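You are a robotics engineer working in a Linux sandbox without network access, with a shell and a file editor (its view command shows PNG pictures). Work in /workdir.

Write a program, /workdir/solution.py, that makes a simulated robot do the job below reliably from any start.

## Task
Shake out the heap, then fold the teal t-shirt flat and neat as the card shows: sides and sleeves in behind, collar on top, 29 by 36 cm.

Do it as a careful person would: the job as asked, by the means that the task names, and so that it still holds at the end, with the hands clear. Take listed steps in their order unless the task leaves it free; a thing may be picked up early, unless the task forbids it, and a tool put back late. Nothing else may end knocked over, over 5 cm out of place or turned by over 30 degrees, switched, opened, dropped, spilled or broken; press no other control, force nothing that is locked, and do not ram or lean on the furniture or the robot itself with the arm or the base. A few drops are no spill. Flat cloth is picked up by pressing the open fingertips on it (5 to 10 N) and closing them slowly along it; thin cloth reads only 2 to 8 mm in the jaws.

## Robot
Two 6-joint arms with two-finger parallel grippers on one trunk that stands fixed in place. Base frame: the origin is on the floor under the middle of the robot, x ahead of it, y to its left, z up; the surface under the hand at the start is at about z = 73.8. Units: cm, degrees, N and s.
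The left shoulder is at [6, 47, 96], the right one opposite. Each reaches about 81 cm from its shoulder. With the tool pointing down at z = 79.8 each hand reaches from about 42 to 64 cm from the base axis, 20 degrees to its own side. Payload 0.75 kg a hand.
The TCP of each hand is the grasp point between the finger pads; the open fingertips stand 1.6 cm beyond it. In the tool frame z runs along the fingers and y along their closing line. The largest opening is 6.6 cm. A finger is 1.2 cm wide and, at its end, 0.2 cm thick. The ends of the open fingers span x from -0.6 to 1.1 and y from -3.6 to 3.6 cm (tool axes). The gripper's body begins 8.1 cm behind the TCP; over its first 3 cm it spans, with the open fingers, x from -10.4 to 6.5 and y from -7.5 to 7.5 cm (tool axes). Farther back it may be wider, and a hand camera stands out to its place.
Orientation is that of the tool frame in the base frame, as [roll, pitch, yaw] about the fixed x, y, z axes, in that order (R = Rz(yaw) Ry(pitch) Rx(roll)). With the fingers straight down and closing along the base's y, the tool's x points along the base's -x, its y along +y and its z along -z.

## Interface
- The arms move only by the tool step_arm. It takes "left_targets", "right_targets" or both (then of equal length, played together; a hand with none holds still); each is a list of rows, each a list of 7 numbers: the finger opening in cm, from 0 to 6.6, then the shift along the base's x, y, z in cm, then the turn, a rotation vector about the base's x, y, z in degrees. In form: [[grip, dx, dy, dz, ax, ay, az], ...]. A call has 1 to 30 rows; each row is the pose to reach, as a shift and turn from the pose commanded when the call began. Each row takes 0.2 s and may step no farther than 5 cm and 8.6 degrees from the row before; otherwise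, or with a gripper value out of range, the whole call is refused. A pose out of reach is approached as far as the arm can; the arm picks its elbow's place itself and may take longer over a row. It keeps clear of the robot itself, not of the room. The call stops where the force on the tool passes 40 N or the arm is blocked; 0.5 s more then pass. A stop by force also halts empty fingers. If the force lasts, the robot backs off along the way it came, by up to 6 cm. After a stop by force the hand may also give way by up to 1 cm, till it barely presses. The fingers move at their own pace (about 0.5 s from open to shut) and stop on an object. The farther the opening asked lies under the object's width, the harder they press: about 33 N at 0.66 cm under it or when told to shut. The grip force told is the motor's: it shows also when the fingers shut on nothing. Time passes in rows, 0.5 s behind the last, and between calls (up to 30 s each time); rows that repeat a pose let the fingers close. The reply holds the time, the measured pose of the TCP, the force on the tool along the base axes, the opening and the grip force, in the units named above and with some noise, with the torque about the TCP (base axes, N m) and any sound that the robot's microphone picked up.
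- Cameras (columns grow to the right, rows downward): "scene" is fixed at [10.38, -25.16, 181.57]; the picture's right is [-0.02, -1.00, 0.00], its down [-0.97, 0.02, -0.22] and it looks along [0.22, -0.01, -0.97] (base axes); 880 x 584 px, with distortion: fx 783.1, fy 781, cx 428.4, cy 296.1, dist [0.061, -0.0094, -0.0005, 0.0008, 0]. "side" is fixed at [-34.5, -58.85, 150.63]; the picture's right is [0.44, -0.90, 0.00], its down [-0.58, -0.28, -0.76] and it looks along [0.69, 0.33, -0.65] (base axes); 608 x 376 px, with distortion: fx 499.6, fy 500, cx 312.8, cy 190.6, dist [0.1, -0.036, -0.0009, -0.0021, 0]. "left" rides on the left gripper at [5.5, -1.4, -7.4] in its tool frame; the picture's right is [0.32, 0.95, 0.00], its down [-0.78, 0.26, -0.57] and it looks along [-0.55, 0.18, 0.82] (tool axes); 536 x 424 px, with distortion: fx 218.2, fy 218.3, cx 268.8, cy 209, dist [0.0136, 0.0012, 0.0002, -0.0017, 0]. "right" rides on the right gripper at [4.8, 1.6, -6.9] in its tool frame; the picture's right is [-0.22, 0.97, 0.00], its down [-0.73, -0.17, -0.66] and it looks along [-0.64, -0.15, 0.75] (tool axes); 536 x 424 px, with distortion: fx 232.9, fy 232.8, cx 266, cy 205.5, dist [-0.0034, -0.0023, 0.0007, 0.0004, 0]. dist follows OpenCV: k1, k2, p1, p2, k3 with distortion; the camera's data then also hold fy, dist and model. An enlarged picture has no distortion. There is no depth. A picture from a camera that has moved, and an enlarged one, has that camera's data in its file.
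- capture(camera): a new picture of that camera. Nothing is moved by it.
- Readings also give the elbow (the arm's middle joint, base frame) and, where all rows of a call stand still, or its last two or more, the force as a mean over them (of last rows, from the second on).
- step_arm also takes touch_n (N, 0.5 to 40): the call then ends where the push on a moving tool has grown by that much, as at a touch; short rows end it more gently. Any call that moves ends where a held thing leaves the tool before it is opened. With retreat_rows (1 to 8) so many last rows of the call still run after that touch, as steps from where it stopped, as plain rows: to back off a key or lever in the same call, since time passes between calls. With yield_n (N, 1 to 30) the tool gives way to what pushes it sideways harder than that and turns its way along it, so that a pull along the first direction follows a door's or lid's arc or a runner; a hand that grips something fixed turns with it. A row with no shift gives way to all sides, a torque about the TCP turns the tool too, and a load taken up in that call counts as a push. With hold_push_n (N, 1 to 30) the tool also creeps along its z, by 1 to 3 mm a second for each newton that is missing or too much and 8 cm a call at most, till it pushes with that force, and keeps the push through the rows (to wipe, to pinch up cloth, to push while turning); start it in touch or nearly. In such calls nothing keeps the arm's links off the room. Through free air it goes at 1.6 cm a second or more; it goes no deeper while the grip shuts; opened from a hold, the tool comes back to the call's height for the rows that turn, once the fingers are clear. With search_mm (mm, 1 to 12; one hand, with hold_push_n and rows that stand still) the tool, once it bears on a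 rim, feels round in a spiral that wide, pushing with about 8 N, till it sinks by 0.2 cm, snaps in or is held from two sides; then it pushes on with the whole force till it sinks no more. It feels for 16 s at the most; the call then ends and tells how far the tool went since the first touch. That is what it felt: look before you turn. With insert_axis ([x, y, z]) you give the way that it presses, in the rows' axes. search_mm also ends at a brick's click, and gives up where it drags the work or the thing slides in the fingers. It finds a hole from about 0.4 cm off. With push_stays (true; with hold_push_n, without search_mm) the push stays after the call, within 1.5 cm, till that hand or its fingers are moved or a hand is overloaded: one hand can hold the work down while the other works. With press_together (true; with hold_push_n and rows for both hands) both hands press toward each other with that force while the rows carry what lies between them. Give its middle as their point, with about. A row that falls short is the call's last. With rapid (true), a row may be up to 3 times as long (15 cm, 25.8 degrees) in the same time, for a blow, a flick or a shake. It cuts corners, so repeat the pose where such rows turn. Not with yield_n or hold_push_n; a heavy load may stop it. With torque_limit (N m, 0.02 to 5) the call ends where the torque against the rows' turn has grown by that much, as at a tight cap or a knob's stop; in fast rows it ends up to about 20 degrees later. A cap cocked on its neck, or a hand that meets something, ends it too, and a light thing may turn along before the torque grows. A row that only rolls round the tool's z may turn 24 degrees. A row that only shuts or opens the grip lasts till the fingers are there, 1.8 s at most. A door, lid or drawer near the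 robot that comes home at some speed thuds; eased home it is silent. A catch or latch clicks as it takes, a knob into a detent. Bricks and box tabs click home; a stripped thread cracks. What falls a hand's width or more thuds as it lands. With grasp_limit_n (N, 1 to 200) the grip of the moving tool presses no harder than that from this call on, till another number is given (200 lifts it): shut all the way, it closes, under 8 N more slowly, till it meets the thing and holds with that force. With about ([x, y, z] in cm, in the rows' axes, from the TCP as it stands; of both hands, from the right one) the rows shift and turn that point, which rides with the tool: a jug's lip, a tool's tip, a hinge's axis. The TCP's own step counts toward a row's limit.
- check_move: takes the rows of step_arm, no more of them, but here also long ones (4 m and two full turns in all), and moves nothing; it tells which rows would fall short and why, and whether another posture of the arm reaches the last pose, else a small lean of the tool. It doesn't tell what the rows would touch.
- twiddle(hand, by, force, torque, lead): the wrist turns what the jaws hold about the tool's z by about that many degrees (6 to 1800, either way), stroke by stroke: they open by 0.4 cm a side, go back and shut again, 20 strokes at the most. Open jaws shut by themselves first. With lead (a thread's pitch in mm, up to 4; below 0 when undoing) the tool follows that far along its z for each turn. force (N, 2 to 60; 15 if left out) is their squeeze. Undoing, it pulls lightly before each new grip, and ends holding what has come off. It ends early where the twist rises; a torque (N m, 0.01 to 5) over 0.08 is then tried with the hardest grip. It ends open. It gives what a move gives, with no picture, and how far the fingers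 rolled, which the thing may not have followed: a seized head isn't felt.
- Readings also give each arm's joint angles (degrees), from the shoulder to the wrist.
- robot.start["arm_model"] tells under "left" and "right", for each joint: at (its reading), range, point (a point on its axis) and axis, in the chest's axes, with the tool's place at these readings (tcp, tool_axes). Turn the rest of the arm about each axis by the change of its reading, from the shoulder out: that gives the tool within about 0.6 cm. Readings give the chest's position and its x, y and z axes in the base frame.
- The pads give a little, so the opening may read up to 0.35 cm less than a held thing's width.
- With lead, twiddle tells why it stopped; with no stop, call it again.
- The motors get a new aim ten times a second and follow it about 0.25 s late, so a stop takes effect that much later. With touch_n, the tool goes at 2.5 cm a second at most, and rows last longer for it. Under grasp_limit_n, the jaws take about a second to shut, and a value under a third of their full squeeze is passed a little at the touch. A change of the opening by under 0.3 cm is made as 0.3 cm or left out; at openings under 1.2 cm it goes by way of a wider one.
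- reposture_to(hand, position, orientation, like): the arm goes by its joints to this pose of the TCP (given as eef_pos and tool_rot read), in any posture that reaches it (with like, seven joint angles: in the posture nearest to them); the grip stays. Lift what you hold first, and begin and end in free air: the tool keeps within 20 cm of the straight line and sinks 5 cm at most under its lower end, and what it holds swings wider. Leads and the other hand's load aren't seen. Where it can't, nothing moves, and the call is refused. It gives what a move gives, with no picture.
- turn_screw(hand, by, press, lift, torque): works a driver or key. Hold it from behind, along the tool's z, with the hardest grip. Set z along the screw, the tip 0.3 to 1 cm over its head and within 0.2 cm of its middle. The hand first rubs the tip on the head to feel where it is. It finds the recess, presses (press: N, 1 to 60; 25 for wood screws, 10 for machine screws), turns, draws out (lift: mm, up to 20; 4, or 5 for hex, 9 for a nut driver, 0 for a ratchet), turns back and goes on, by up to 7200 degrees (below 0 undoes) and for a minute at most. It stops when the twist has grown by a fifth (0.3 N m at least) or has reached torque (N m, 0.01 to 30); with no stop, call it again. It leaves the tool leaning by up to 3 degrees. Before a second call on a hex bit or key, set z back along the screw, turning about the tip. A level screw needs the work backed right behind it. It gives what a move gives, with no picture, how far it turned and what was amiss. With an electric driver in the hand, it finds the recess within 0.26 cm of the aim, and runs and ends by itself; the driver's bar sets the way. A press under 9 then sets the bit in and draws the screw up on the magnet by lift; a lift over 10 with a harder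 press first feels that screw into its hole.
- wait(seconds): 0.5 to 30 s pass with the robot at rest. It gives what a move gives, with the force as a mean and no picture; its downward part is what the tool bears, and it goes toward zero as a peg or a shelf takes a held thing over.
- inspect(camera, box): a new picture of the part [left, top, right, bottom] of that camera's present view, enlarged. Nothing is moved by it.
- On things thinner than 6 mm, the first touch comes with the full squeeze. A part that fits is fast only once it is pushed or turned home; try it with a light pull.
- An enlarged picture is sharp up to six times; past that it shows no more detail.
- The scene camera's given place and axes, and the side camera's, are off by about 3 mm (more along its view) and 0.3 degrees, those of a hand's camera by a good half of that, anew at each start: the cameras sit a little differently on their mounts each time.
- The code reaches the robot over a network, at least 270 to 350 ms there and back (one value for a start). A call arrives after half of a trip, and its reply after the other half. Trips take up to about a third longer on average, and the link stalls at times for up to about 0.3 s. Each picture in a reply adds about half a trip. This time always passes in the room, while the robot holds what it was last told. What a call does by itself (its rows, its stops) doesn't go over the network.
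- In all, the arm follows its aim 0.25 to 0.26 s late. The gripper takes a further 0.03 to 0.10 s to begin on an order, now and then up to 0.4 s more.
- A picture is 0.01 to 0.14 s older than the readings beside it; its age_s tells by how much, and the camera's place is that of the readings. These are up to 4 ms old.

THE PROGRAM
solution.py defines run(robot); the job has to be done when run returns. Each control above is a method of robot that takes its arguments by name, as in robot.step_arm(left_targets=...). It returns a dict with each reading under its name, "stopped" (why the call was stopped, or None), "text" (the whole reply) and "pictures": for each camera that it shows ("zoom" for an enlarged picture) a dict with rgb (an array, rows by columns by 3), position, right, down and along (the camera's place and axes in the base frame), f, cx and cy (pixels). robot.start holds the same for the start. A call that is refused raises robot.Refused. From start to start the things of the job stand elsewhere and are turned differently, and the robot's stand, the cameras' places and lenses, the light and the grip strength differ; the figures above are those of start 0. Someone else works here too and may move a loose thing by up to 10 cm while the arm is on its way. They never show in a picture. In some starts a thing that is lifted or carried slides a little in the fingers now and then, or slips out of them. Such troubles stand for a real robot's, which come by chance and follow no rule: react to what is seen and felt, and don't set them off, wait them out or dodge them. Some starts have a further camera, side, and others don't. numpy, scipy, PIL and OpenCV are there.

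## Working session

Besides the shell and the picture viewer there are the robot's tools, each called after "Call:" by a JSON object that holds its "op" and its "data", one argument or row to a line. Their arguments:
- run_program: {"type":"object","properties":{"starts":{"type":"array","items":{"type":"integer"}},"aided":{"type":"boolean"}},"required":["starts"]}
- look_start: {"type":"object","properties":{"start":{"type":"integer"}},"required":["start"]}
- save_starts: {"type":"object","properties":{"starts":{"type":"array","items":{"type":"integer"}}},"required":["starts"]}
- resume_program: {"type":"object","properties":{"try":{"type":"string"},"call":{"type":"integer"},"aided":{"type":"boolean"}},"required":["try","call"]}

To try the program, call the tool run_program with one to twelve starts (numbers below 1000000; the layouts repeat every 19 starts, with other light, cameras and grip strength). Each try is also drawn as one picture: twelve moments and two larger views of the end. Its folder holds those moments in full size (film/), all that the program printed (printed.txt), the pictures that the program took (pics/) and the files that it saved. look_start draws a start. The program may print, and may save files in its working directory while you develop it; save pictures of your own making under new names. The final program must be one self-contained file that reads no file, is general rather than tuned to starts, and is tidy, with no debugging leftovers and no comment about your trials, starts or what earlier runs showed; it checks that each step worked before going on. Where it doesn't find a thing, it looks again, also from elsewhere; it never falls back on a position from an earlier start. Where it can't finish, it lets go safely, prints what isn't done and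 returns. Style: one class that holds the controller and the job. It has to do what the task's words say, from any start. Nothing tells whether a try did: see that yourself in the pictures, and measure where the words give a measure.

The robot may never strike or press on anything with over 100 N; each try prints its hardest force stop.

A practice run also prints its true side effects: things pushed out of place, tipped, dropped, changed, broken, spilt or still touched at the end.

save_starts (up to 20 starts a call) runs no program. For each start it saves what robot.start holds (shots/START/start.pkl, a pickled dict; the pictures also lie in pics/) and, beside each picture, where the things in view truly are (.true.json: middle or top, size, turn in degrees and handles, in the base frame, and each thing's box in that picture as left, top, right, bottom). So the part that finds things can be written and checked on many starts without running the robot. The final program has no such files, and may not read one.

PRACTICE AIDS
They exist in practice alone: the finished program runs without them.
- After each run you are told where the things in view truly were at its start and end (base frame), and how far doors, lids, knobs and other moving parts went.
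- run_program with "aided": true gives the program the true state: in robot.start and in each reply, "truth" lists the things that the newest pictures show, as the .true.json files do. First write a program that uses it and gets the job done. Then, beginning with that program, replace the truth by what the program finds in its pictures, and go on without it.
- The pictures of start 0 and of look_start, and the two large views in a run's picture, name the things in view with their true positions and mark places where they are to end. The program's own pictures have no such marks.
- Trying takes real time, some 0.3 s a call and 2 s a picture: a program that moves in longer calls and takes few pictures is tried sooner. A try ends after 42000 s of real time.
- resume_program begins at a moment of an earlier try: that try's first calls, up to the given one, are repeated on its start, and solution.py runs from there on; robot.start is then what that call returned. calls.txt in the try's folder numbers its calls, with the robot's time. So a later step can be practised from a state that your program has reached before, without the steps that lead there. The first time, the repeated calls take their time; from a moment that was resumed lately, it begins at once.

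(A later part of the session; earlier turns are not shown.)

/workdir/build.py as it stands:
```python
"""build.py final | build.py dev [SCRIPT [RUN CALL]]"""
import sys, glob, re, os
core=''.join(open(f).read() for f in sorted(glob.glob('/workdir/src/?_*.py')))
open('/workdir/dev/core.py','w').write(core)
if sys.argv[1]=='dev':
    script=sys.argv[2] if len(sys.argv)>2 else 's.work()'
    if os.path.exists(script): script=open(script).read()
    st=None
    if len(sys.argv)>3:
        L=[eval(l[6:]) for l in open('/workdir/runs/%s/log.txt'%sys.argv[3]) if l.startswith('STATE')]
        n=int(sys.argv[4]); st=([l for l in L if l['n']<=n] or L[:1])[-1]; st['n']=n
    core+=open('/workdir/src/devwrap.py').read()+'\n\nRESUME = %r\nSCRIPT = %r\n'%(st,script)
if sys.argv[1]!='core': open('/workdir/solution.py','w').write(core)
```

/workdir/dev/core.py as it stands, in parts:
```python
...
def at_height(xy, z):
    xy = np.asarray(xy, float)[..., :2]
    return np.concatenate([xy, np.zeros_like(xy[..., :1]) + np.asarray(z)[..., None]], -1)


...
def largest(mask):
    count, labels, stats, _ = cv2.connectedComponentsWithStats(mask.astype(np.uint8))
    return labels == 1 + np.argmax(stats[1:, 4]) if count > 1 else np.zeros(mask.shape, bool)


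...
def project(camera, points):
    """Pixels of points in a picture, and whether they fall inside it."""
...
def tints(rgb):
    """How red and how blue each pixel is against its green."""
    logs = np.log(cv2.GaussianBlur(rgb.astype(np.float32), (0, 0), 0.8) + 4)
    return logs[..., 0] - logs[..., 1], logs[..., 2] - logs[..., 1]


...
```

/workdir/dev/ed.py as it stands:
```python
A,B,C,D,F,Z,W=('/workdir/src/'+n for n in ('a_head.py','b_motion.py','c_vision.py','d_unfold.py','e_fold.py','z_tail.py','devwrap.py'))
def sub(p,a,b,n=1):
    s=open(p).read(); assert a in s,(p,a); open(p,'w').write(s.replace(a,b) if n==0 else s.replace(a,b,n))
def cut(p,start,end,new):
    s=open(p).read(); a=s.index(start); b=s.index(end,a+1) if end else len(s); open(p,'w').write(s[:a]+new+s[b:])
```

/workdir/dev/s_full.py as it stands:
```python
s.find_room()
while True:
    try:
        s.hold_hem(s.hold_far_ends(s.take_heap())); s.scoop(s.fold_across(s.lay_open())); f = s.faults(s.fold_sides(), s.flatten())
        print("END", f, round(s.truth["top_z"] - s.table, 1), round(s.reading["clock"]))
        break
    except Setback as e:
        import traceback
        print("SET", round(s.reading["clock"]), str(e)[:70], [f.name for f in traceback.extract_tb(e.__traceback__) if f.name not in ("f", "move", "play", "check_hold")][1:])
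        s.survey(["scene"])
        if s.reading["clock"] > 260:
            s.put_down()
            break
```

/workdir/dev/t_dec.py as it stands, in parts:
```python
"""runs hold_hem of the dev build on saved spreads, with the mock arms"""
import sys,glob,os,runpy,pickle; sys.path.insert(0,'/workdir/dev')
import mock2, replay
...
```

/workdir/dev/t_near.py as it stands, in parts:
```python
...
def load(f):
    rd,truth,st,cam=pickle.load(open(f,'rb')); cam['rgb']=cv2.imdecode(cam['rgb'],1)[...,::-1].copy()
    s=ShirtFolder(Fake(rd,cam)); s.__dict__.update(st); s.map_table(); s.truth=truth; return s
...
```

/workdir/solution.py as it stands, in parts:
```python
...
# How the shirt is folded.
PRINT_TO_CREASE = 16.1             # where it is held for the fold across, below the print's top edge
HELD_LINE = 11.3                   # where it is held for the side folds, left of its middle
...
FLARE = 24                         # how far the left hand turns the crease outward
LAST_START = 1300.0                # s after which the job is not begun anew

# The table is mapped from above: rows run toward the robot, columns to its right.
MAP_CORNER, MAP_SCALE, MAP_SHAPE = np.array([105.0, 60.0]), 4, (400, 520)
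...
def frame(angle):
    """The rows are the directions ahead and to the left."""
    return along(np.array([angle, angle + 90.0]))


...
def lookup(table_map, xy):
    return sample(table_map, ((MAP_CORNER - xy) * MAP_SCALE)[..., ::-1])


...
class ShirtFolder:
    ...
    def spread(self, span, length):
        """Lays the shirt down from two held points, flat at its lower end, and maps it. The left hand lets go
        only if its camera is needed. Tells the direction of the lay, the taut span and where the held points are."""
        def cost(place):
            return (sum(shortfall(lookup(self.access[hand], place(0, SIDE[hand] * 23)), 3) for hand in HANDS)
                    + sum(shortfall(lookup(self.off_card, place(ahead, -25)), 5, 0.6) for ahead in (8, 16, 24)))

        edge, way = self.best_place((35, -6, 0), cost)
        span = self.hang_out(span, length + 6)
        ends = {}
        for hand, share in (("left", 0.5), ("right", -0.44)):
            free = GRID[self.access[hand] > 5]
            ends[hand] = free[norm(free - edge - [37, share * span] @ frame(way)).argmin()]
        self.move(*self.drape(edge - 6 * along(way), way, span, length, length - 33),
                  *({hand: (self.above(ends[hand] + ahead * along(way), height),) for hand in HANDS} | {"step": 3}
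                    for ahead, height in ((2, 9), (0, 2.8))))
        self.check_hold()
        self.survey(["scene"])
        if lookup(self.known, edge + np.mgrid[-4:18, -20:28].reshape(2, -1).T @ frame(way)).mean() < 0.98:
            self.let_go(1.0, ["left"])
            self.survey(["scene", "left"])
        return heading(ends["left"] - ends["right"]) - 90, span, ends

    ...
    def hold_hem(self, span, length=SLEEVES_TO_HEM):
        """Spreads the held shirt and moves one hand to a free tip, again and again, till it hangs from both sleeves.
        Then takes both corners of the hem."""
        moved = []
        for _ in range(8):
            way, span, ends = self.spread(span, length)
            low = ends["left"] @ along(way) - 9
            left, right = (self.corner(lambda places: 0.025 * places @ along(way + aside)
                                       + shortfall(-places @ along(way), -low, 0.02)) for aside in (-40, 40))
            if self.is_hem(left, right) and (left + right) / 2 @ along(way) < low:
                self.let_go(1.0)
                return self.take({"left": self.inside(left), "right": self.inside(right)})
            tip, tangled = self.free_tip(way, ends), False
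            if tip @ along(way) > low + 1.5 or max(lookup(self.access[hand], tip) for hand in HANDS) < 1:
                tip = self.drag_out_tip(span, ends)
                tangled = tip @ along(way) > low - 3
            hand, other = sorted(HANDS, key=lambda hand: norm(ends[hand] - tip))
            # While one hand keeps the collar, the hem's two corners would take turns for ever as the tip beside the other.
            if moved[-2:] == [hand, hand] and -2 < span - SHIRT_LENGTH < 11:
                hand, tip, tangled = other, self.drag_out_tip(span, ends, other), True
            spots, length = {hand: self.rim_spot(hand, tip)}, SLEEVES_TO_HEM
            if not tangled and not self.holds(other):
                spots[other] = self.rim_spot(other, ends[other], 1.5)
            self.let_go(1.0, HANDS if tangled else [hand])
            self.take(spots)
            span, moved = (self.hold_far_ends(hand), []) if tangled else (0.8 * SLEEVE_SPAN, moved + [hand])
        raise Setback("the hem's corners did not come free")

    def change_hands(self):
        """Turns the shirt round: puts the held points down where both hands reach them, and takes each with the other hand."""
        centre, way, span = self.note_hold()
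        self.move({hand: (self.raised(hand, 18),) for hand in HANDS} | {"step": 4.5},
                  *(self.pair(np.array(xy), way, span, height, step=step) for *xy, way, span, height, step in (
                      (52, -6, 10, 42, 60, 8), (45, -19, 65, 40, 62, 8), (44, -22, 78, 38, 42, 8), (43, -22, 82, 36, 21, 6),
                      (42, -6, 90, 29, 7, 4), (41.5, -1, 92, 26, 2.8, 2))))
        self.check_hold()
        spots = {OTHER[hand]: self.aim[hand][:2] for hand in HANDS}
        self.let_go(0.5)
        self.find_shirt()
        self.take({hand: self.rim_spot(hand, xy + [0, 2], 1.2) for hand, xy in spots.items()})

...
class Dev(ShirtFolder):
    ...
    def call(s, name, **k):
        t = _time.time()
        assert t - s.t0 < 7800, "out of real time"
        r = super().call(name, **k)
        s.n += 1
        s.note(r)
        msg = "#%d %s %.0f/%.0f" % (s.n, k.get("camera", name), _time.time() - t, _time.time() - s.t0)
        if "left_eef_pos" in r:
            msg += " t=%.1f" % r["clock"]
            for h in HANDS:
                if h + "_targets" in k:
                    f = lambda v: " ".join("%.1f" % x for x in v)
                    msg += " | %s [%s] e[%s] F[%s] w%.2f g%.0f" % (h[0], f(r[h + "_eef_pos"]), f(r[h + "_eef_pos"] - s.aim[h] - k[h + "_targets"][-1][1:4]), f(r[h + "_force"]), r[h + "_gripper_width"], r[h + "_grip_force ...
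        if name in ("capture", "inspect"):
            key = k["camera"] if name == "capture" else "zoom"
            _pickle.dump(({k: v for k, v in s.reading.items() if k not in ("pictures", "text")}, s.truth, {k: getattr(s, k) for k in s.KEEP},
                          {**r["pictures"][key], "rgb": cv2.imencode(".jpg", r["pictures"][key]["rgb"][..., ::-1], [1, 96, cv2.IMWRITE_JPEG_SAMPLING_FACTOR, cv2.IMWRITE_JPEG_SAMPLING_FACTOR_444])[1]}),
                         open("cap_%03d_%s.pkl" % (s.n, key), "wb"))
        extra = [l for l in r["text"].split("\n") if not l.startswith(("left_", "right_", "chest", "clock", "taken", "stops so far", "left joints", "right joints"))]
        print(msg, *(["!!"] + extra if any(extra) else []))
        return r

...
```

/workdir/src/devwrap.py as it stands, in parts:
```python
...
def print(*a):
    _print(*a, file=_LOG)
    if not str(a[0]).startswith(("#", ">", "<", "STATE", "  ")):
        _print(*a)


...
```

```bash
cd /workdir && cat > /tmp/e2.py <<'EOF'
import sys; sys.path.insert(0,'/workdir/dev')
from ed import *
sub(A,'PRINT_TO_CREASE = 16.1 ','PRINT_TO_CREASE = 16.3 ')
sub(D,'xy + [0, 2], 1.2)','xy + [0, 2], 1.8)')
sub(A,'LAST_START = 1300.0                # s after which the job is not begun anew\n','LAST_START = 1400.0                # s after which the job is not begun anew\nLAST_SPREAD = 1800.0               # s after which the search for the hem is given up\n')
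sub(D,'''        for _ in range(8):
            way, span, ends''','''        for _ in range(8):
            if self.reading["clock"] > LAST_SPREAD:
                break
            way, span, ends''')
EOF
python3 /tmp/e2.py && python3 build.py dev dev/s_full.py && cd dev && timeout 300 python3 t_dec.py 2>&1 | tail -12; cd /workdir && python3 build.py final && python3 -m pyflakes solution.py; awk '{ if (length($0)>132) print FILENAME": "FNR": "length($0)}' solution.py; wc -l solution.py; md5sum solution.py; cp solution.py dev/final_071.py; rm -rf src_071; cp -r src src_071; df -h /workdir | tail -1
```

```text
76 StopIteration()
77 Setback("the shirt's corners lie out of reach")
78 StopIteration()
79 StopIteration()
80 StopIteration()
81 StopIteration()
82 StopIteration()
83 StopIteration()
85 StopIteration()
87 StopIteration()
1212 solution.py
1de4361a735d89043898c17c9af634ac  solution.py
/dev/vda        252G  8.1G   74G  10% /
python3.13: No module named pyflakes
```

Call:
{"op": "run_program", "data": {
  "starts": [140,141,142,143,144,145,146,147,148,149]
}}

```text
start 140: the program ran to its end; ended at 584 s after 262 calls; force stops 0; side effects: none; picture: runs/071_start140/film.png
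truly, at the start (base frame, cm): teal t-shirt middle [35.7, -4.6, 79.0], its own corners (two of the hem, then the upper outer ends) [[32.8, 4.1, 73.8], [33.2, 1.0, 73.8], [26.1, -1.7, 76.2], [27.4, -1.9, 73.7]], the middle of its top edge [37.1, -7.4, 82.4], 10% lying open
truly, at the end (base frame, cm): teal t-shirt middle [38.0, -2.9, 74.7], its own corners (two of the hem, then the upper outer ends) [[42.8, -18.5, 73.8], [28.8, -23.0, 74.3], [37.9, -4.3, 75.4], [33.9, -7.5, 73.7]], the middle of its top edge [40.3, -18.5, 74.3], 29% lying open; folding card middle [44.2, -55.3, 83.4], turned -159.0 degrees
The shirt is folded as the card shows.

start 141: the program ran to its end; ended at 365 s after 154 calls; force stops 0; side effects: none; picture: runs/071_start141/film.png
truly, at the start (base frame, cm): teal t-shirt middle [36.6, -7.2, 78.1], its own corners (two of the hem, then the upper outer ends) [[29.8, -0.7, 74.1], [38.7, -6.8, 73.8], [21.9, -9.5, 74.8], [36.6, 1.9, 73.8]], the middle of its top edge [41.4, -17.6, 74.1], 12% lying open; folding card middle [32.0, -56.7, 83.5], turned -118.0 degrees
truly, at the end (base frame, cm): teal t-shirt middle [41.4, -4.3, 75.0], its own corners (two of the hem, then the upper outer ends) [[44.1, -19.5, 73.8], [44.0, -17.6, 74.3], [46.2, -7.3, 75.3], [38.4, -10.4, 73.8]], the middle of its top edge [46.0, -20.0, 74.4], 28% lying open; folding card middle [32.0, -56.7, 83.5], turned -118.0 degrees
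The shirt is folded as the card shows.

start 142: the program ran to its end; ended at 708 s after 324 calls; force stops 0; side effects: none; picture: runs/071_start142/film.png
truly, at the start (base frame, cm): teal t-shirt middle [34.4, -8.9, 78.4], its own corners (two of the hem, then the upper outer ends) [[41.6, -14.9, 74.4], [32.3, -9.5, 74.2], [48.9, -5.5, 75.2], [35.1, -18.0, 74.1]], the middle of its top edge [28.8, 1.1, 74.5], 12% lying open; folding card middle [32.5, -56.7, 83.8], turned -112.0 degrees
truly, at the end (base frame, cm): teal t-shirt middle [39.9, -7.4, 75.1], its own corners (two of the hem, then the upper outer ends) [[51.7, -24.7, 74.2], [39.7, -20.9, 74.2], [41.4, -6.6, 74.5], [36.6, -12.5, 74.1]], the middle of its top edge [43.3, -23.3, 74.8], 30% lying open; folding card middle [32.5, -56.7, 83.8], turned -112.0 degrees
Beginning anew, as the shirt is folded, but it is 38.4 cm long.
The shirt is folded as the card shows.

start 143: the program ran to its end; ended at 711 s after 328 calls; force stops 0; side effects: none; picture: runs/071_start143/film.png
truly, at the start (base frame, cm): teal t-shirt middle [35.3, -8.6, 78.6], its own corners (two of the hem, then the upper outer ends) [[42.1, -15.1, 74.6], [33.2, -9.0, 74.4], [50.0, -6.3, 75.4], [35.4, -17.7, 74.3]], the middle of its top edge [30.4, 1.7, 74.7], 12% lying open
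truly, at the end (base frame, cm): teal t-shirt middle [41.2, -7.6, 75.4], its own corners (two of the hem, then the upper outer ends) [[45.0, -22.8, 74.5], [37.7, -25.3, 74.3], [43.9, -10.7, 75.5], [36.3, -12.9, 74.3]], the middle of its top edge [48.2, -23.8, 75.5], 29% lying open; folding card middle [34.6, -60.3, 84.0], turned -156.0 degrees
Beginning anew, as the shirt is folded, but its collar is 2.4 cm off the middle.
The shirt is folded as the card shows.

start 144: the program ran to its end; ended at 355 s after 159 calls; force stops 0; side effects: none; picture: runs/071_start144/film.png
truly, at the start (base frame, cm): teal t-shirt middle [36.4, -8.0, 79.8], its own corners (two of the hem, then the upper outer ends) [[39.0, -16.8, 74.6], [38.7, -13.7, 74.6], [45.9, -11.4, 77.0], [44.7, -11.1, 74.5]], the middle of its top edge [35.2, -5.2, 83.2], 10% lying open
truly, at the end (base frame, cm): teal t-shirt middle [40.9, -7.8, 75.6], its own corners (two of the hem, then the upper outer ends) [[49.1, -21.0, 74.6], [36.8, -21.1, 74.6], [41.9, -12.6, 75.2], [37.7, -15.6, 74.5]], the middle of its top edge [46.1, -25.6, 74.9], 31% lying open; folding card middle [30.9, -59.3, 84.2], turned -139.0 degrees
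The shirt is folded as the card shows.

start 145: the program ran to its end; ended at 407 s after 181 calls; force stops 0; side effects: none; picture: runs/071_start145/film.png
truly, at the start (base frame, cm): teal t-shirt middle [37.6, -0.5, 77.8], its own corners (two of the hem, then the upper outer ends) [[29.9, 4.9, 73.8], [39.6, 0.2, 73.6], [23.4, -5.0, 74.6], [36.1, 8.5, 73.5]], the middle of its top edge [44.0, -10.0, 73.9], 12% lying open
truly, at the end (base frame, cm): teal t-shirt middle [45.0, -9.0, 74.7], its own corners (two of the hem, then the upper outer ends) [[50.5, -26.0, 73.6], [42.2, -25.5, 74.7], [48.0, -8.7, 75.8], [42.8, -13.0, 73.5]], the middle of its top edge [46.7, -24.2, 74.5], 27% lying open; folding card middle [43.3, -54.5, 83.2], turned -144.0 degrees
The shirt is folded as the card shows.

start 146: the program ran to its end; ended at 1132 s after 512 calls; force stops 0; side effects: none; picture: runs/071_start146/film.png
truly, at the start (base frame, cm): teal t-shirt middle [34.3, -8.3, 78.7], its own corners (two of the hem, then the upper outer ends) [[31.8, 0.6, 73.5], [32.1, -2.5, 73.5], [24.8, -4.8, 75.9], [26.1, -5.1, 73.5]], the middle of its top edge [35.5, -11.1, 82.1], 10% lying open
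truly, at the end (base frame, cm): teal t-shirt middle [40.5, -5.6, 74.4], its own corners (two of the hem, then the upper outer ends) [[55.9, -22.1, 73.5], [39.1, -23.8, 73.7], [38.9, -4.5, 73.8], [37.4, -12.4, 73.5]], the middle of its top edge [45.8, -19.7, 73.9], 31% lying open; folding card middle [34.6, -61.0, 83.2], turned -145.0 degrees
Beginning anew, as the shirt is not folded: the hem's corners did not come free.
The shirt is folded as the card shows.

start 147: the program ran to its end; ended at 1083 s after 491 calls; force stops 0; side effects: none; picture: runs/071_start147/film.png
truly, at the start (base frame, cm): teal t-shirt middle [38.4, -1.0, 77.9], its own corners (two of the hem, then the upper outer ends) [[30.8, 4.6, 73.9], [40.4, -0.3, 73.7], [24.0, -5.0, 74.7], [37.2, 8.0, 73.6]], the middle of its top edge [44.4, -10.7, 74.0], 12% lying open
truly, at the end (base frame, cm): teal t-shirt middle [40.9, -7.0, 74.9], its own corners (two of the hem, then the upper outer ends) [[42.5, -20.6, 73.7], [42.4, -19.6, 74.6], [45.4, -9.5, 75.8], [39.0, -12.3, 74.5]], the middle of its top edge [42.1, -24.3, 74.1], 27% lying open; folding card middle [43.4, -61.9, 83.3], turned -129.0 degrees
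Beginning anew, as the shirt is folded, but it is 31.5 cm wide.
Beginning anew, as the shirt is folded, but its collar is crumpled.
The shirt is folded as the card shows.

start 148: the program ran to its end; ended at 1508 s after 660 calls; force stops 0; side effects: none; picture: runs/071_start148/film.png
truly, at the start (base frame, cm): teal t-shirt middle [36.5, -8.1, 78.8], its own corners (two of the hem, then the upper outer ends) [[30.1, -1.2, 74.8], [38.7, -7.8, 74.6], [21.7, -9.6, 75.6], [36.9, 1.0, 74.5]], the middle of its top edge [40.8, -18.6, 74.9], 12% lying open
truly, at the end (base frame, cm): teal t-shirt middle [46.7, -4.0, 78.2], its own corners (two of the hem, then the upper outer ends) [[57.0, 3.0, 74.6], [40.9, 9.1, 74.6], [41.4, -8.4, 75.3], [43.9, -11.9, 74.5]], the middle of its top edge [50.8, -11.2, 82.5], 15% lying open
Beginning anew, as the shirt is not folded: the shirt's outline was not found.
Beginning anew, as the shirt is not folded: the hem's corners did not come free.
Beginning anew, as the shirt is folded, but it is 43.1 cm long and its collar is 3.4 cm off the middle and its collar is crumpled and a part sticks out by 1.7 cm.
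Not done: the shirt is not folded: the shirt's outline was not found.

start 149: the program ran to its end; ended at 341 s after 151 calls; force stops 0; side effects: none; picture: runs/071_start149/film.png
truly, at the start (base frame, cm): teal t-shirt middle [38.8, -6.5, 78.2], its own corners (two of the hem, then the upper outer ends) [[31.6, -0.4, 74.2], [40.9, -5.9, 74.0], [24.2, -9.6, 75.0], [38.2, 2.6, 73.9]], the middle of its top edge [44.3, -16.5, 74.3], 12% lying open; folding card middle [43.4, -54.9, 83.6], turned -156.0 degrees
truly, at the end (base frame, cm): teal t-shirt middle [42.7, -9.0, 75.0], its own corners (two of the hem, then the upper outer ends) [[53.4, -21.7, 74.0], [41.9, -27.5, 74.0], [45.8, -10.7, 75.7], [42.5, -18.3, 73.9]], the middle of its top edge [48.7, -23.4, 74.4], 27% lying open; folding card middle [43.4, -54.9, 83.6], turned -156.0 degrees
The shirt is folded as the card shows.
```

```bash
cd /workdir && md5sum solution.py dev/final_071.py && cat dev/ends.py && python3 dev/ends.py 071_start140 071_start141 071_start142 071_start143 071_start144 071_start145 071_start146 071_start147 071_start148 071_start149
```

```text
1de4361a735d89043898c17c9af634ac  solution.py
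1de4361a735d89043898c17c9af634ac  dev/final_071.py
"""ends.py RUN...: the last scene picture of final runs, seen from above, with the smallest box"""
import sys,glob,json; sys.path.insert(0,'/workdir/dev')
from core import *
ims=[]
for r in sys.argv[1:]:
    P='/workdir/runs/%s/'%r
    fs=sorted(glob.glob(P+'pics/*_scene.png'),key=lambda f:int(f.split('/')[-1].split('_')[0])); f=fs[-1]
    cam={a:np.array(v) if isinstance(v,list) else v for a,v in json.load(open(f[:-3]+'json')).items()}; cam['rgb']=cv2.imread(f)
    k=0.1
    g=np.moveaxis(np.mgrid[76:24:-k,19:-33:-k],0,-1); v=cv2.remap(cam['rgb'],project(cam,at_height(g,75))[0].astype(np.float32),None,cv2.INTER_CUBIC)
    red,blue=tints(v[...,::-1]); m=ndimage.binary_fill_holes(largest((red-np.percentile(red,80)<-0.26)))
    rect=cv2.minAreaRect(np.argwhere(m)[:,::-1].astype(np.float32))
    cv2.polylines(v,[cv2.boxPoints(rect).astype(int)],True,(0,255,255),1)
    for c,t in(((0,0,0),3),((0,255,255),1)): cv2.putText(v,'%s %.1f x %.1f'%(r,*sorted(np.array(rect[1])*k)),(3,v.shape[0]-5),0,.6,c,t)
    ims.append(v)
C=min(len(ims),3 if len(ims)!=4 else 2)
while len(ims)%C: ims.append(ims[0]*0)
cv2.imwrite('/workdir/view/a.png',np.vstack([np.hstack(ims[i:i+C]) for i in range(0,len(ims),C)]))
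```

View /workdir/view/a.png

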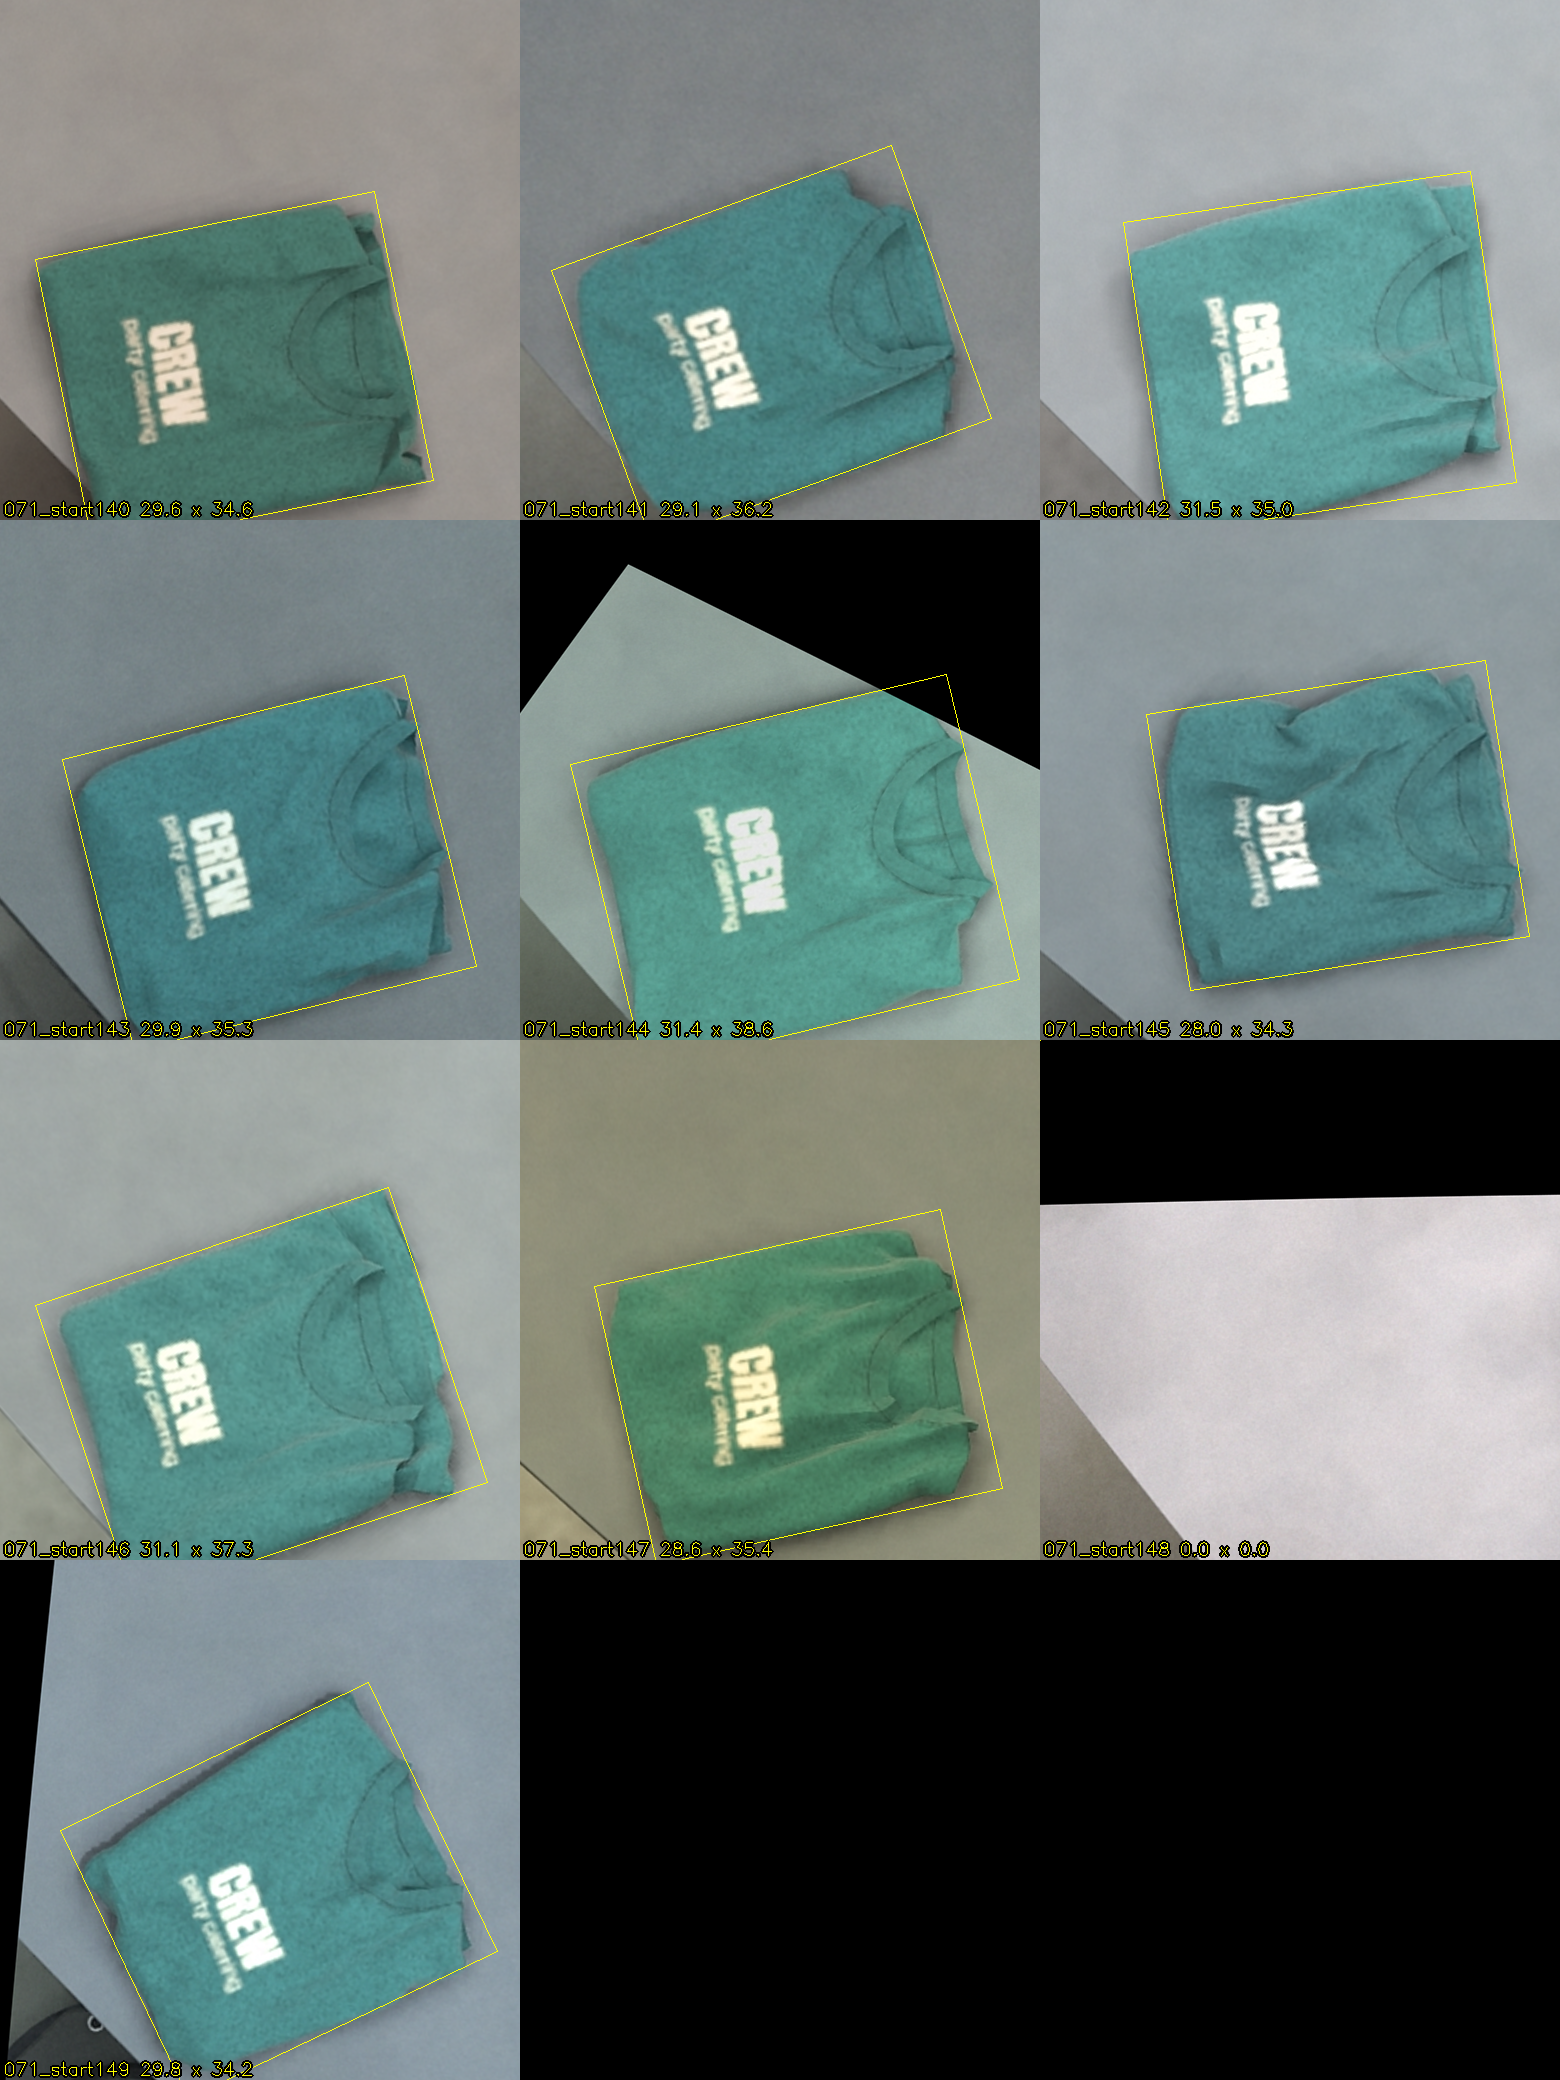

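```bash
cd /workdir && cat > dev/ends2.py <<'EOF'
import sys,glob,json; sys.path.insert(0,'/workdir/dev')
from core import *
# true height of the folded shirt's middle, and of its lowest corner, from the run's reply
Z={140:(74.7,73.7),141:(75.0,73.8),142:(75.1,74.1),143:(75.4,74.3),144:(75.6,74.5),145:(74.7,73.5),146:(74.4,73.5),147:(74.9,73.7),149:(75.0,73.9)}
for s,(mid,low) in Z.items():
    P='/workdir/runs/071_start%d/'%s
    f=sorted(glob.glob(P+'pics/*_scene.png'),key=lambda f:int(f.split('/')[-1].split('_')[0]))[-1]
    cam={a:np.array(v) if isinstance(v,list) else v for a,v in json.load(open(f[:-3]+'json')).items()}; cam['rgb']=cv2.imread(f)
    out=[]
    for z in (low,mid,mid+0.8):
        k=0.1
        g=np.moveaxis(np.mgrid[72:16:-k,24:-36:-k],0,-1); px,ins=project(cam,at_height(g,z)); v=cv2.remap(cam['rgb'],px.astype(np.float32),None,cv2.INTER_CUBIC)
        red,blue=tints(v[...,::-1]); red=red-np.percentile(red[ins],75)
        m=ndimage.binary_fill_holes(largest((red<-0.26)&ins))
        half=np.median(red[m])/2
        m=ndimage.binary_fill_holes(largest((red<half)&ins))
        rect=cv2.minAreaRect(np.argwhere(m)[:,::-1].astype(np.float32)); out.append('%.1f x %.1f'%tuple(sorted(np.array(rect[1])*k)))
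    print(s,'table/mid/top plane:',out,'fill %.2f'%(m.sum()/np.prod(rect[1])),'thickness ~%.1f'%(2*(mid-low)))
EOF
python3 dev/ends2.py; ls runs/071_start148 runs/071_start148/film; tail -25 runs/071_start148/calls.txt | cut -c1-220; ls runs/071_start148/pics | grep png | tail -12; for s in 140 141 142 143 144 145 146 147 148 149; do echo $s $(grep -c -i "left the tool" runs/071_start$s/calls.txt); done; ls -l --time-style=full-iso runs/071_start148/film.png
```

```text
140 table/mid/top plane: ['30.2 x 34.9', '29.8 x 34.7', '29.4 x 34.5'] fill 0.94 thickness ~2.0
141 table/mid/top plane: ['29.4 x 36.6', '29.1 x 36.2', '28.8 x 36.0'] fill 0.89 thickness ~2.4
142 table/mid/top plane: ['31.9 x 35.4', '31.5 x 35.0', '31.3 x 34.8'] fill 0.90 thickness ~2.0
143 table/mid/top plane: ['30.1 x 35.5', '29.8 x 35.3', '29.6 x 35.0'] fill 0.91 thickness ~2.2
144 table/mid/top plane: ['31.5 x 38.4', '31.1 x 38.0', '31.2 x 37.4'] fill 0.88 thickness ~2.2
145 table/mid/top plane: ['28.5 x 35.0', '28.2 x 34.6', '28.0 x 34.3'] fill 0.90 thickness ~2.4
146 table/mid/top plane: ['31.4 x 38.0', '31.2 x 37.7', '31.0 x 37.5'] fill 0.90 thickness ~1.8
147 table/mid/top plane: ['29.0 x 35.9', '28.7 x 35.5', '28.4 x 35.2'] fill 0.90 thickness ~2.4
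149 table/mid/top plane: ['30.1 x 34.5', '29.9 x 34.3', '29.7 x 34.0'] fill 0.86 thickness ~2.2
runs/071_start148:
calls.txt
film
film.png
pics
printed.txt
solution.py

runs/071_start148/film:
00_0s.png
01_93s.png
02_213s.png
03_471s.png
04_615s.png
05_799s.png
06_992s.png
07_1125s.png
08_1230s.png
09_1309s.png
10_1384s.png
11_1508s.png
636 1445.1 s step_arm
637 1452.8 s step_arm
638 1453.2 s capture
639 1456.4 s step_arm
640 1456.8 s capture
641 1460.8 s step_arm
642 1461.1 s capture
643 1462.8 s step_arm
644 1465.3 s step_arm
645 1468.6 s step_arm
646 1470.1 s step_arm
647 1471.6 s step_arm
648 1473.2 s step_arm
649 1474.7 s step_arm
650 1477.9 s step_arm
651 1479.0 s step_arm
652 1480.3 s step_arm
653 1481.4 s step_arm
654 1483.9 s step_arm
655 1490.7 s step_arm
656 1492.0 s step_arm
657 1492.4 s capture
658 1497.6 s step_arm
659 1504.3 s step_arm
660 1507.7 s step_arm
646_right.png
648_scene.png
650_right.png
657_left.png
659_scene.png
661_left.png
667_left.png
669_left.png
678_right.png
680_scene.png
682_right.png
697_scene.png
140 0
141 0
142 0
143 0
144 0
145 0
146 0
147 0
148 0
149 0
-rw-r--r-- 1 agent agent 1229713 1970-01-01 00:00:00.000000000 +0000 runs/071_start148/film.png
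```

View /workdir/runs/071_start148/film.png

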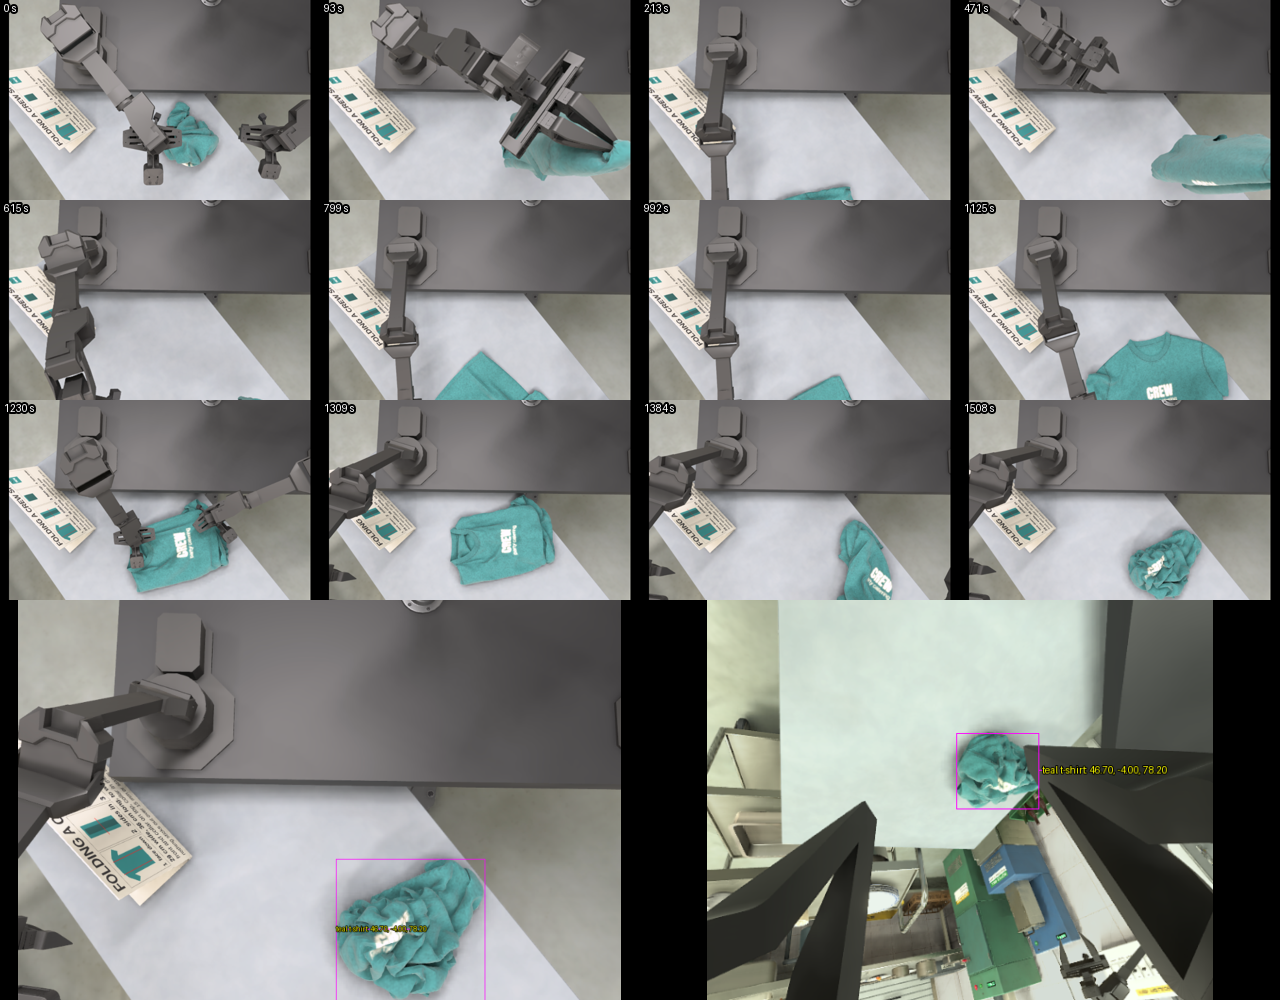

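```bash
cd /workdir && cat > /tmp/v148.py <<'EOF'
import sys,glob,json; sys.path.insert(0,'/workdir/dev')
from core import *
P='/workdir/runs/071_start148/'
calls=[l.split() for l in open(P+'calls.txt') if l[0].isdigit()]
caps=[c for c in calls if c[3] in('capture','inspect')]
fs=sorted(glob.glob(P+'pics/*.png'),key=lambda f:int(f.split('/')[-1].split('_')[0])); fs=[f for f in fs if not f.split('/')[-1].startswith('000')]
print(len(caps),len(fs))
ims=[]
for c,f in zip(caps,fs):
    if 'scene' not in f or float(c[1])>1100: continue
    cam={a:np.array(v) if isinstance(v,list) else v for a,v in json.load(open(f[:-3]+'json')).items()}; cam['rgb']=cv2.imread(f)
    k=0.4; g=np.moveaxis(np.mgrid[62:20:-k,28:-44:-k],0,-1); px,ins=project(cam,at_height(g,75)); v=cv2.remap(cam['rgb'],px.astype(np.float32),None,cv2.INTER_LINEAR)
    area=((tints(v[...,::-1])[0]<-0.25)&ins).sum()*k*k
    cv2.putText(v,'#%s %.0fs %dcm2'%(c[0],float(c[1]),area),(2,11),0,.42,(0,255,255),1); ims.append(v)
C=7
while len(ims)%C: ims.append(ims[0]*0)
cv2.imwrite('/workdir/view/a.png',np.vstack([np.hstack(ims[i:i+C]) for i in range(0,len(ims),C)]))
import pickle
D=pickle.load(open('/workdir/dev/spreads3.pkl','rb')); print(len(D),sorted(int(d['shirt'].sum()/16) for d in D)[:15])
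EOF
python3 /tmp/v148.py; sed -n 1,75p runs/071_start148/calls.txt | tr '\n' ';'; ls runs/071_start148/pics | grep png | head -12; cat dev/replay.py
```

```text
148 148
105 [198, 581, 589, 594, 640, 664, 667, 669, 694, 737, 761, 784, 789, 803, 808]
1 2.1 s step_arm;2 2.4 s capture;3 3.0 s capture;4 5.2 s step_arm;5 5.5 s capture;6 6.4 s capture;7 6.9 s capture;8 7.4 s capture;9 10.4 s step_arm;10 10.7 s capture;11 12.4 s step_arm;12 14.8 s step_arm;13 18.2 s step_arm;14 19.8 s step_arm;15 20.8 s step_arm;16 21.8 s step_arm;17 23.4 s step_arm;18 25.0 s step_arm;19 26.0 s step_arm;20 32.8 s step_arm;21 33.2 s capture;22 37.0 s step_arm;23 37.3 s capture;24 41.5 s step_arm;25 41.8 s capture;26 43.5 s step_arm;27 46.0 s step_arm;28 50.1 s step_arm;29 51.5 s step_arm;30 53.0 s step_arm;31 60.0 s step_arm;32 63.5 s step_arm;33 63.8 s capture;34 66.7 s step_arm;35 67.1 s capture;36 70.5 s step_arm;37 70.8 s capture;38 72.5 s step_arm;39 75.0 s step_arm;40 83.4 s step_arm;41 84.9 s step_arm;42 86.1 s step_arm;43 93.4 s step_arm;44 93.7 s capture;45 96.8 s step_arm;46 97.1 s capture;47 101.0 s step_arm;48 101.3 s capture;49 103.0 s step_arm;50 105.4 s step_arm;51 109.3 s step_arm;52 110.8 s step_arm;53 112.3 s step_arm;54 115.1 s step_arm;55 116.2 s step_arm;56 117.3 s step_arm;57 118.4 s step_arm;58 119.7 s step_arm;59 122.2 s step_arm;60 129.1 s step_arm;61 130.6 s step_arm;62 131.0 s capture;63 139.8 s step_arm;64 143.3 s step_arm;65 143.6 s capture;66 145.2 s step_arm;67 147.7 s step_arm;68 151.2 s step_arm;69 152.6 s step_arm;70 154.2 s step_arm;71 155.8 s step_arm;72 157.4 s step_arm;73 160.7 s step_arm;74 162.0 s step_arm;75 163.2 s step_arm;000_left.png
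000_right.png
000_scene.png
000_side.png
002_scene.png
003_left.png
005_scene.png
006_scene.png
007_left.png
008_right.png
010_right.png
025_left.png
import sys,pickle,glob,re,os; sys.path.insert(0,'/workdir/dev')
from core import *
def cap(f):
    rd,truth,st,cam=pickle.load(open(f,'rb')); cam['rgb']=cv2.imdecode(cam['rgb'],1)[...,::-1].copy(); return rd,truth,st,cam
class Replay(ShirtFolder):
    """the folder as it was at the capture with number n of run folder P; captures are replayed, moves ignored"""
    def __init__(s,P,n):
        s.caps=[f for f in sorted(glob.glob(P+'cap_*.pkl')) if int(f.split('cap_')[1].split('_')[0])>=n]
        rd,s.truth,st,_=cap(s.caps[0]); super().__init__(type('R',(),{'start':rd})); s.__dict__.update(st); s.map_table()
    def move(s,*a,**k): pass
    def call(s,control,camera,box=None):
        key='zoom' if box else camera
        i=[f.endswith(key+'.pkl') for f in s.caps].index(True); s.reading,s.truth,_,cam=cap(s.caps[i]); s.caps=s.caps[i+1:]
        return {'pictures':{key:cam}}
def runs(args): return [p for r in args for p in sorted(glob.glob('/workdir/runs/%s*/'%r if '_' not in r else '/workdir/runs/%s/'%r),key=lambda p:int(p.split('start')[-1][:-1]))]
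```

View /workdir/view/a.png

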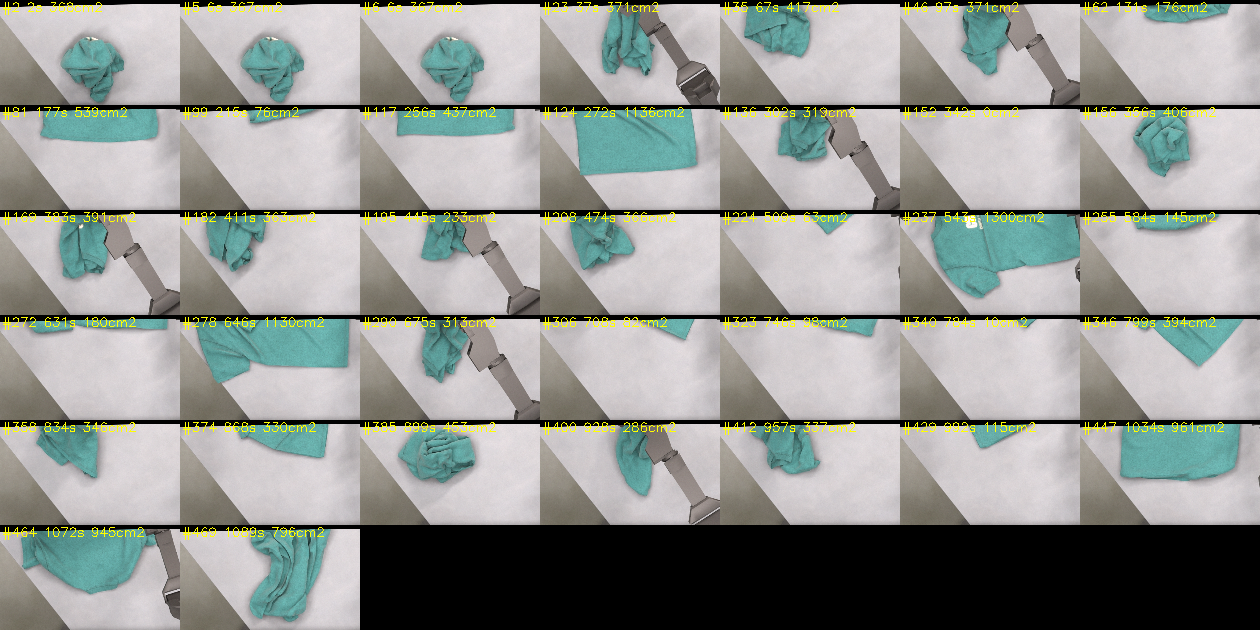

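```bash
cd /workdir && cat > /tmp/e3.py <<'EOF'
import sys; sys.path.insert(0,'/workdir/dev')
from ed import *
sub(D,'''        if lookup(self.known, edge + np.mgrid[-4:18, -20:28].reshape(2, -1).T @ frame(way)).mean() < 0.98:
''','''        lower_end = edge + np.mgrid[-4:18, -20:28].reshape(2, -1).T @ frame(way)
        if lookup(self.known, lower_end).mean() < 0.98 or self.shirt.sum() < 550 * MAP_SCALE ** 2:
''')
sub(A,'LAST_START = 1400.0','LAST_START = 1750.0')
sub(A,'LAST_SPREAD = 1800.0','LAST_SPREAD = 2100.0')
sub(W,'t - s.t0 < 7800','t - s.t0 < 4500')
EOF
python3 /tmp/e3.py && python3 build.py final && cp solution.py dev/final_072.py && diff dev/final_071.py dev/final_072.py; cat dev/s_full.py; python3 build.py dev dev/s_full.py && python3 -m py_compile solution.py
```

```text
42,43c42,43
< LAST_START = 1400.0                # s after which the job is not begun anew
< LAST_SPREAD = 1800.0               # s after which the search for the hem is given up
---
> LAST_START = 1750.0                # s after which the job is not begun anew
> LAST_SPREAD = 2100.0               # s after which the search for the hem is given up
894c894,895
<         if lookup(self.known, edge + np.mgrid[-4:18, -20:28].reshape(2, -1).T @ frame(way)).mean() < 0.98:
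---
>         lower_end = edge + np.mgrid[-4:18, -20:28].reshape(2, -1).T @ frame(way)
>         if lookup(self.known, lower_end).mean() < 0.98 or self.shirt.sum() < 550 * MAP_SCALE ** 2:
s.find_room()
while True:
    try:
        s.hold_hem(s.hold_far_ends(s.take_heap())); s.scoop(s.fold_across(s.lay_open())); f = s.faults(s.fold_sides(), s.flatten())
        print("END", f, round(s.truth["top_z"] - s.table, 1), round(s.reading["clock"]))
        break
    except Setback as e:
        import traceback
        print("SET", round(s.reading["clock"]), str(e)[:70], [f.name for f in traceback.extract_tb(e.__traceback__) if f.name not in ("f", "move", "play", "check_hold")][1:])
        s.survey(["scene"])
        if s.reading["clock"] > 260:
            s.put_down()
            break
```

```bash
cd /workdir && python3 build.py dev 's.work()' && python3 -m py_compile solution.py && grep -n "out of real time" solution.py && (setsid nohup sh -c 'sleep 420; cp /workdir/dev/final_072.py /workdir/solution.py' >/dev/null 2>&1 &) ; echo armed
```

```text
1261:        assert t - s.t0 < 4500, "out of real time"
armed
```

Call:
{"op": "resume_program", "data": {
  "try": "071_start148",
  "call": 4
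}}

```text
start 148: the program ran to its end; ended at 423 s after 190 calls; force stops 0; side effects: crew shirt is still touched; picture: runs/072_start148/film.png
truly, at the start (base frame, cm): teal t-shirt middle [36.5, -8.1, 78.8], its own corners (two of the hem, then the upper outer ends) [[30.1, -1.2, 74.8], [38.7, -7.8, 74.6], [21.7, -9.6, 75.6], [36.9, 1.0, 74.5]], the middle of its top edge [40.8, -18.6, 74.9], 12% lying open
truly, at the end (base frame, cm): teal t-shirt middle [57.2, -14.4, 88.2], its own corners (two of the hem, then the upper outer ends) [[55.0, -31.4, 75.5], [58.7, -30.8, 92.5], [53.0, -14.6, 82.6], [43.8, -20.9, 74.6]], the middle of its top edge [63.9, -29.6, 92.8], 15% lying open
EXC AssertionError('out of real time') ['work', 'fold_sides', 'lay_sides', 'lay_sides', 'move', 'play', 'call']
```

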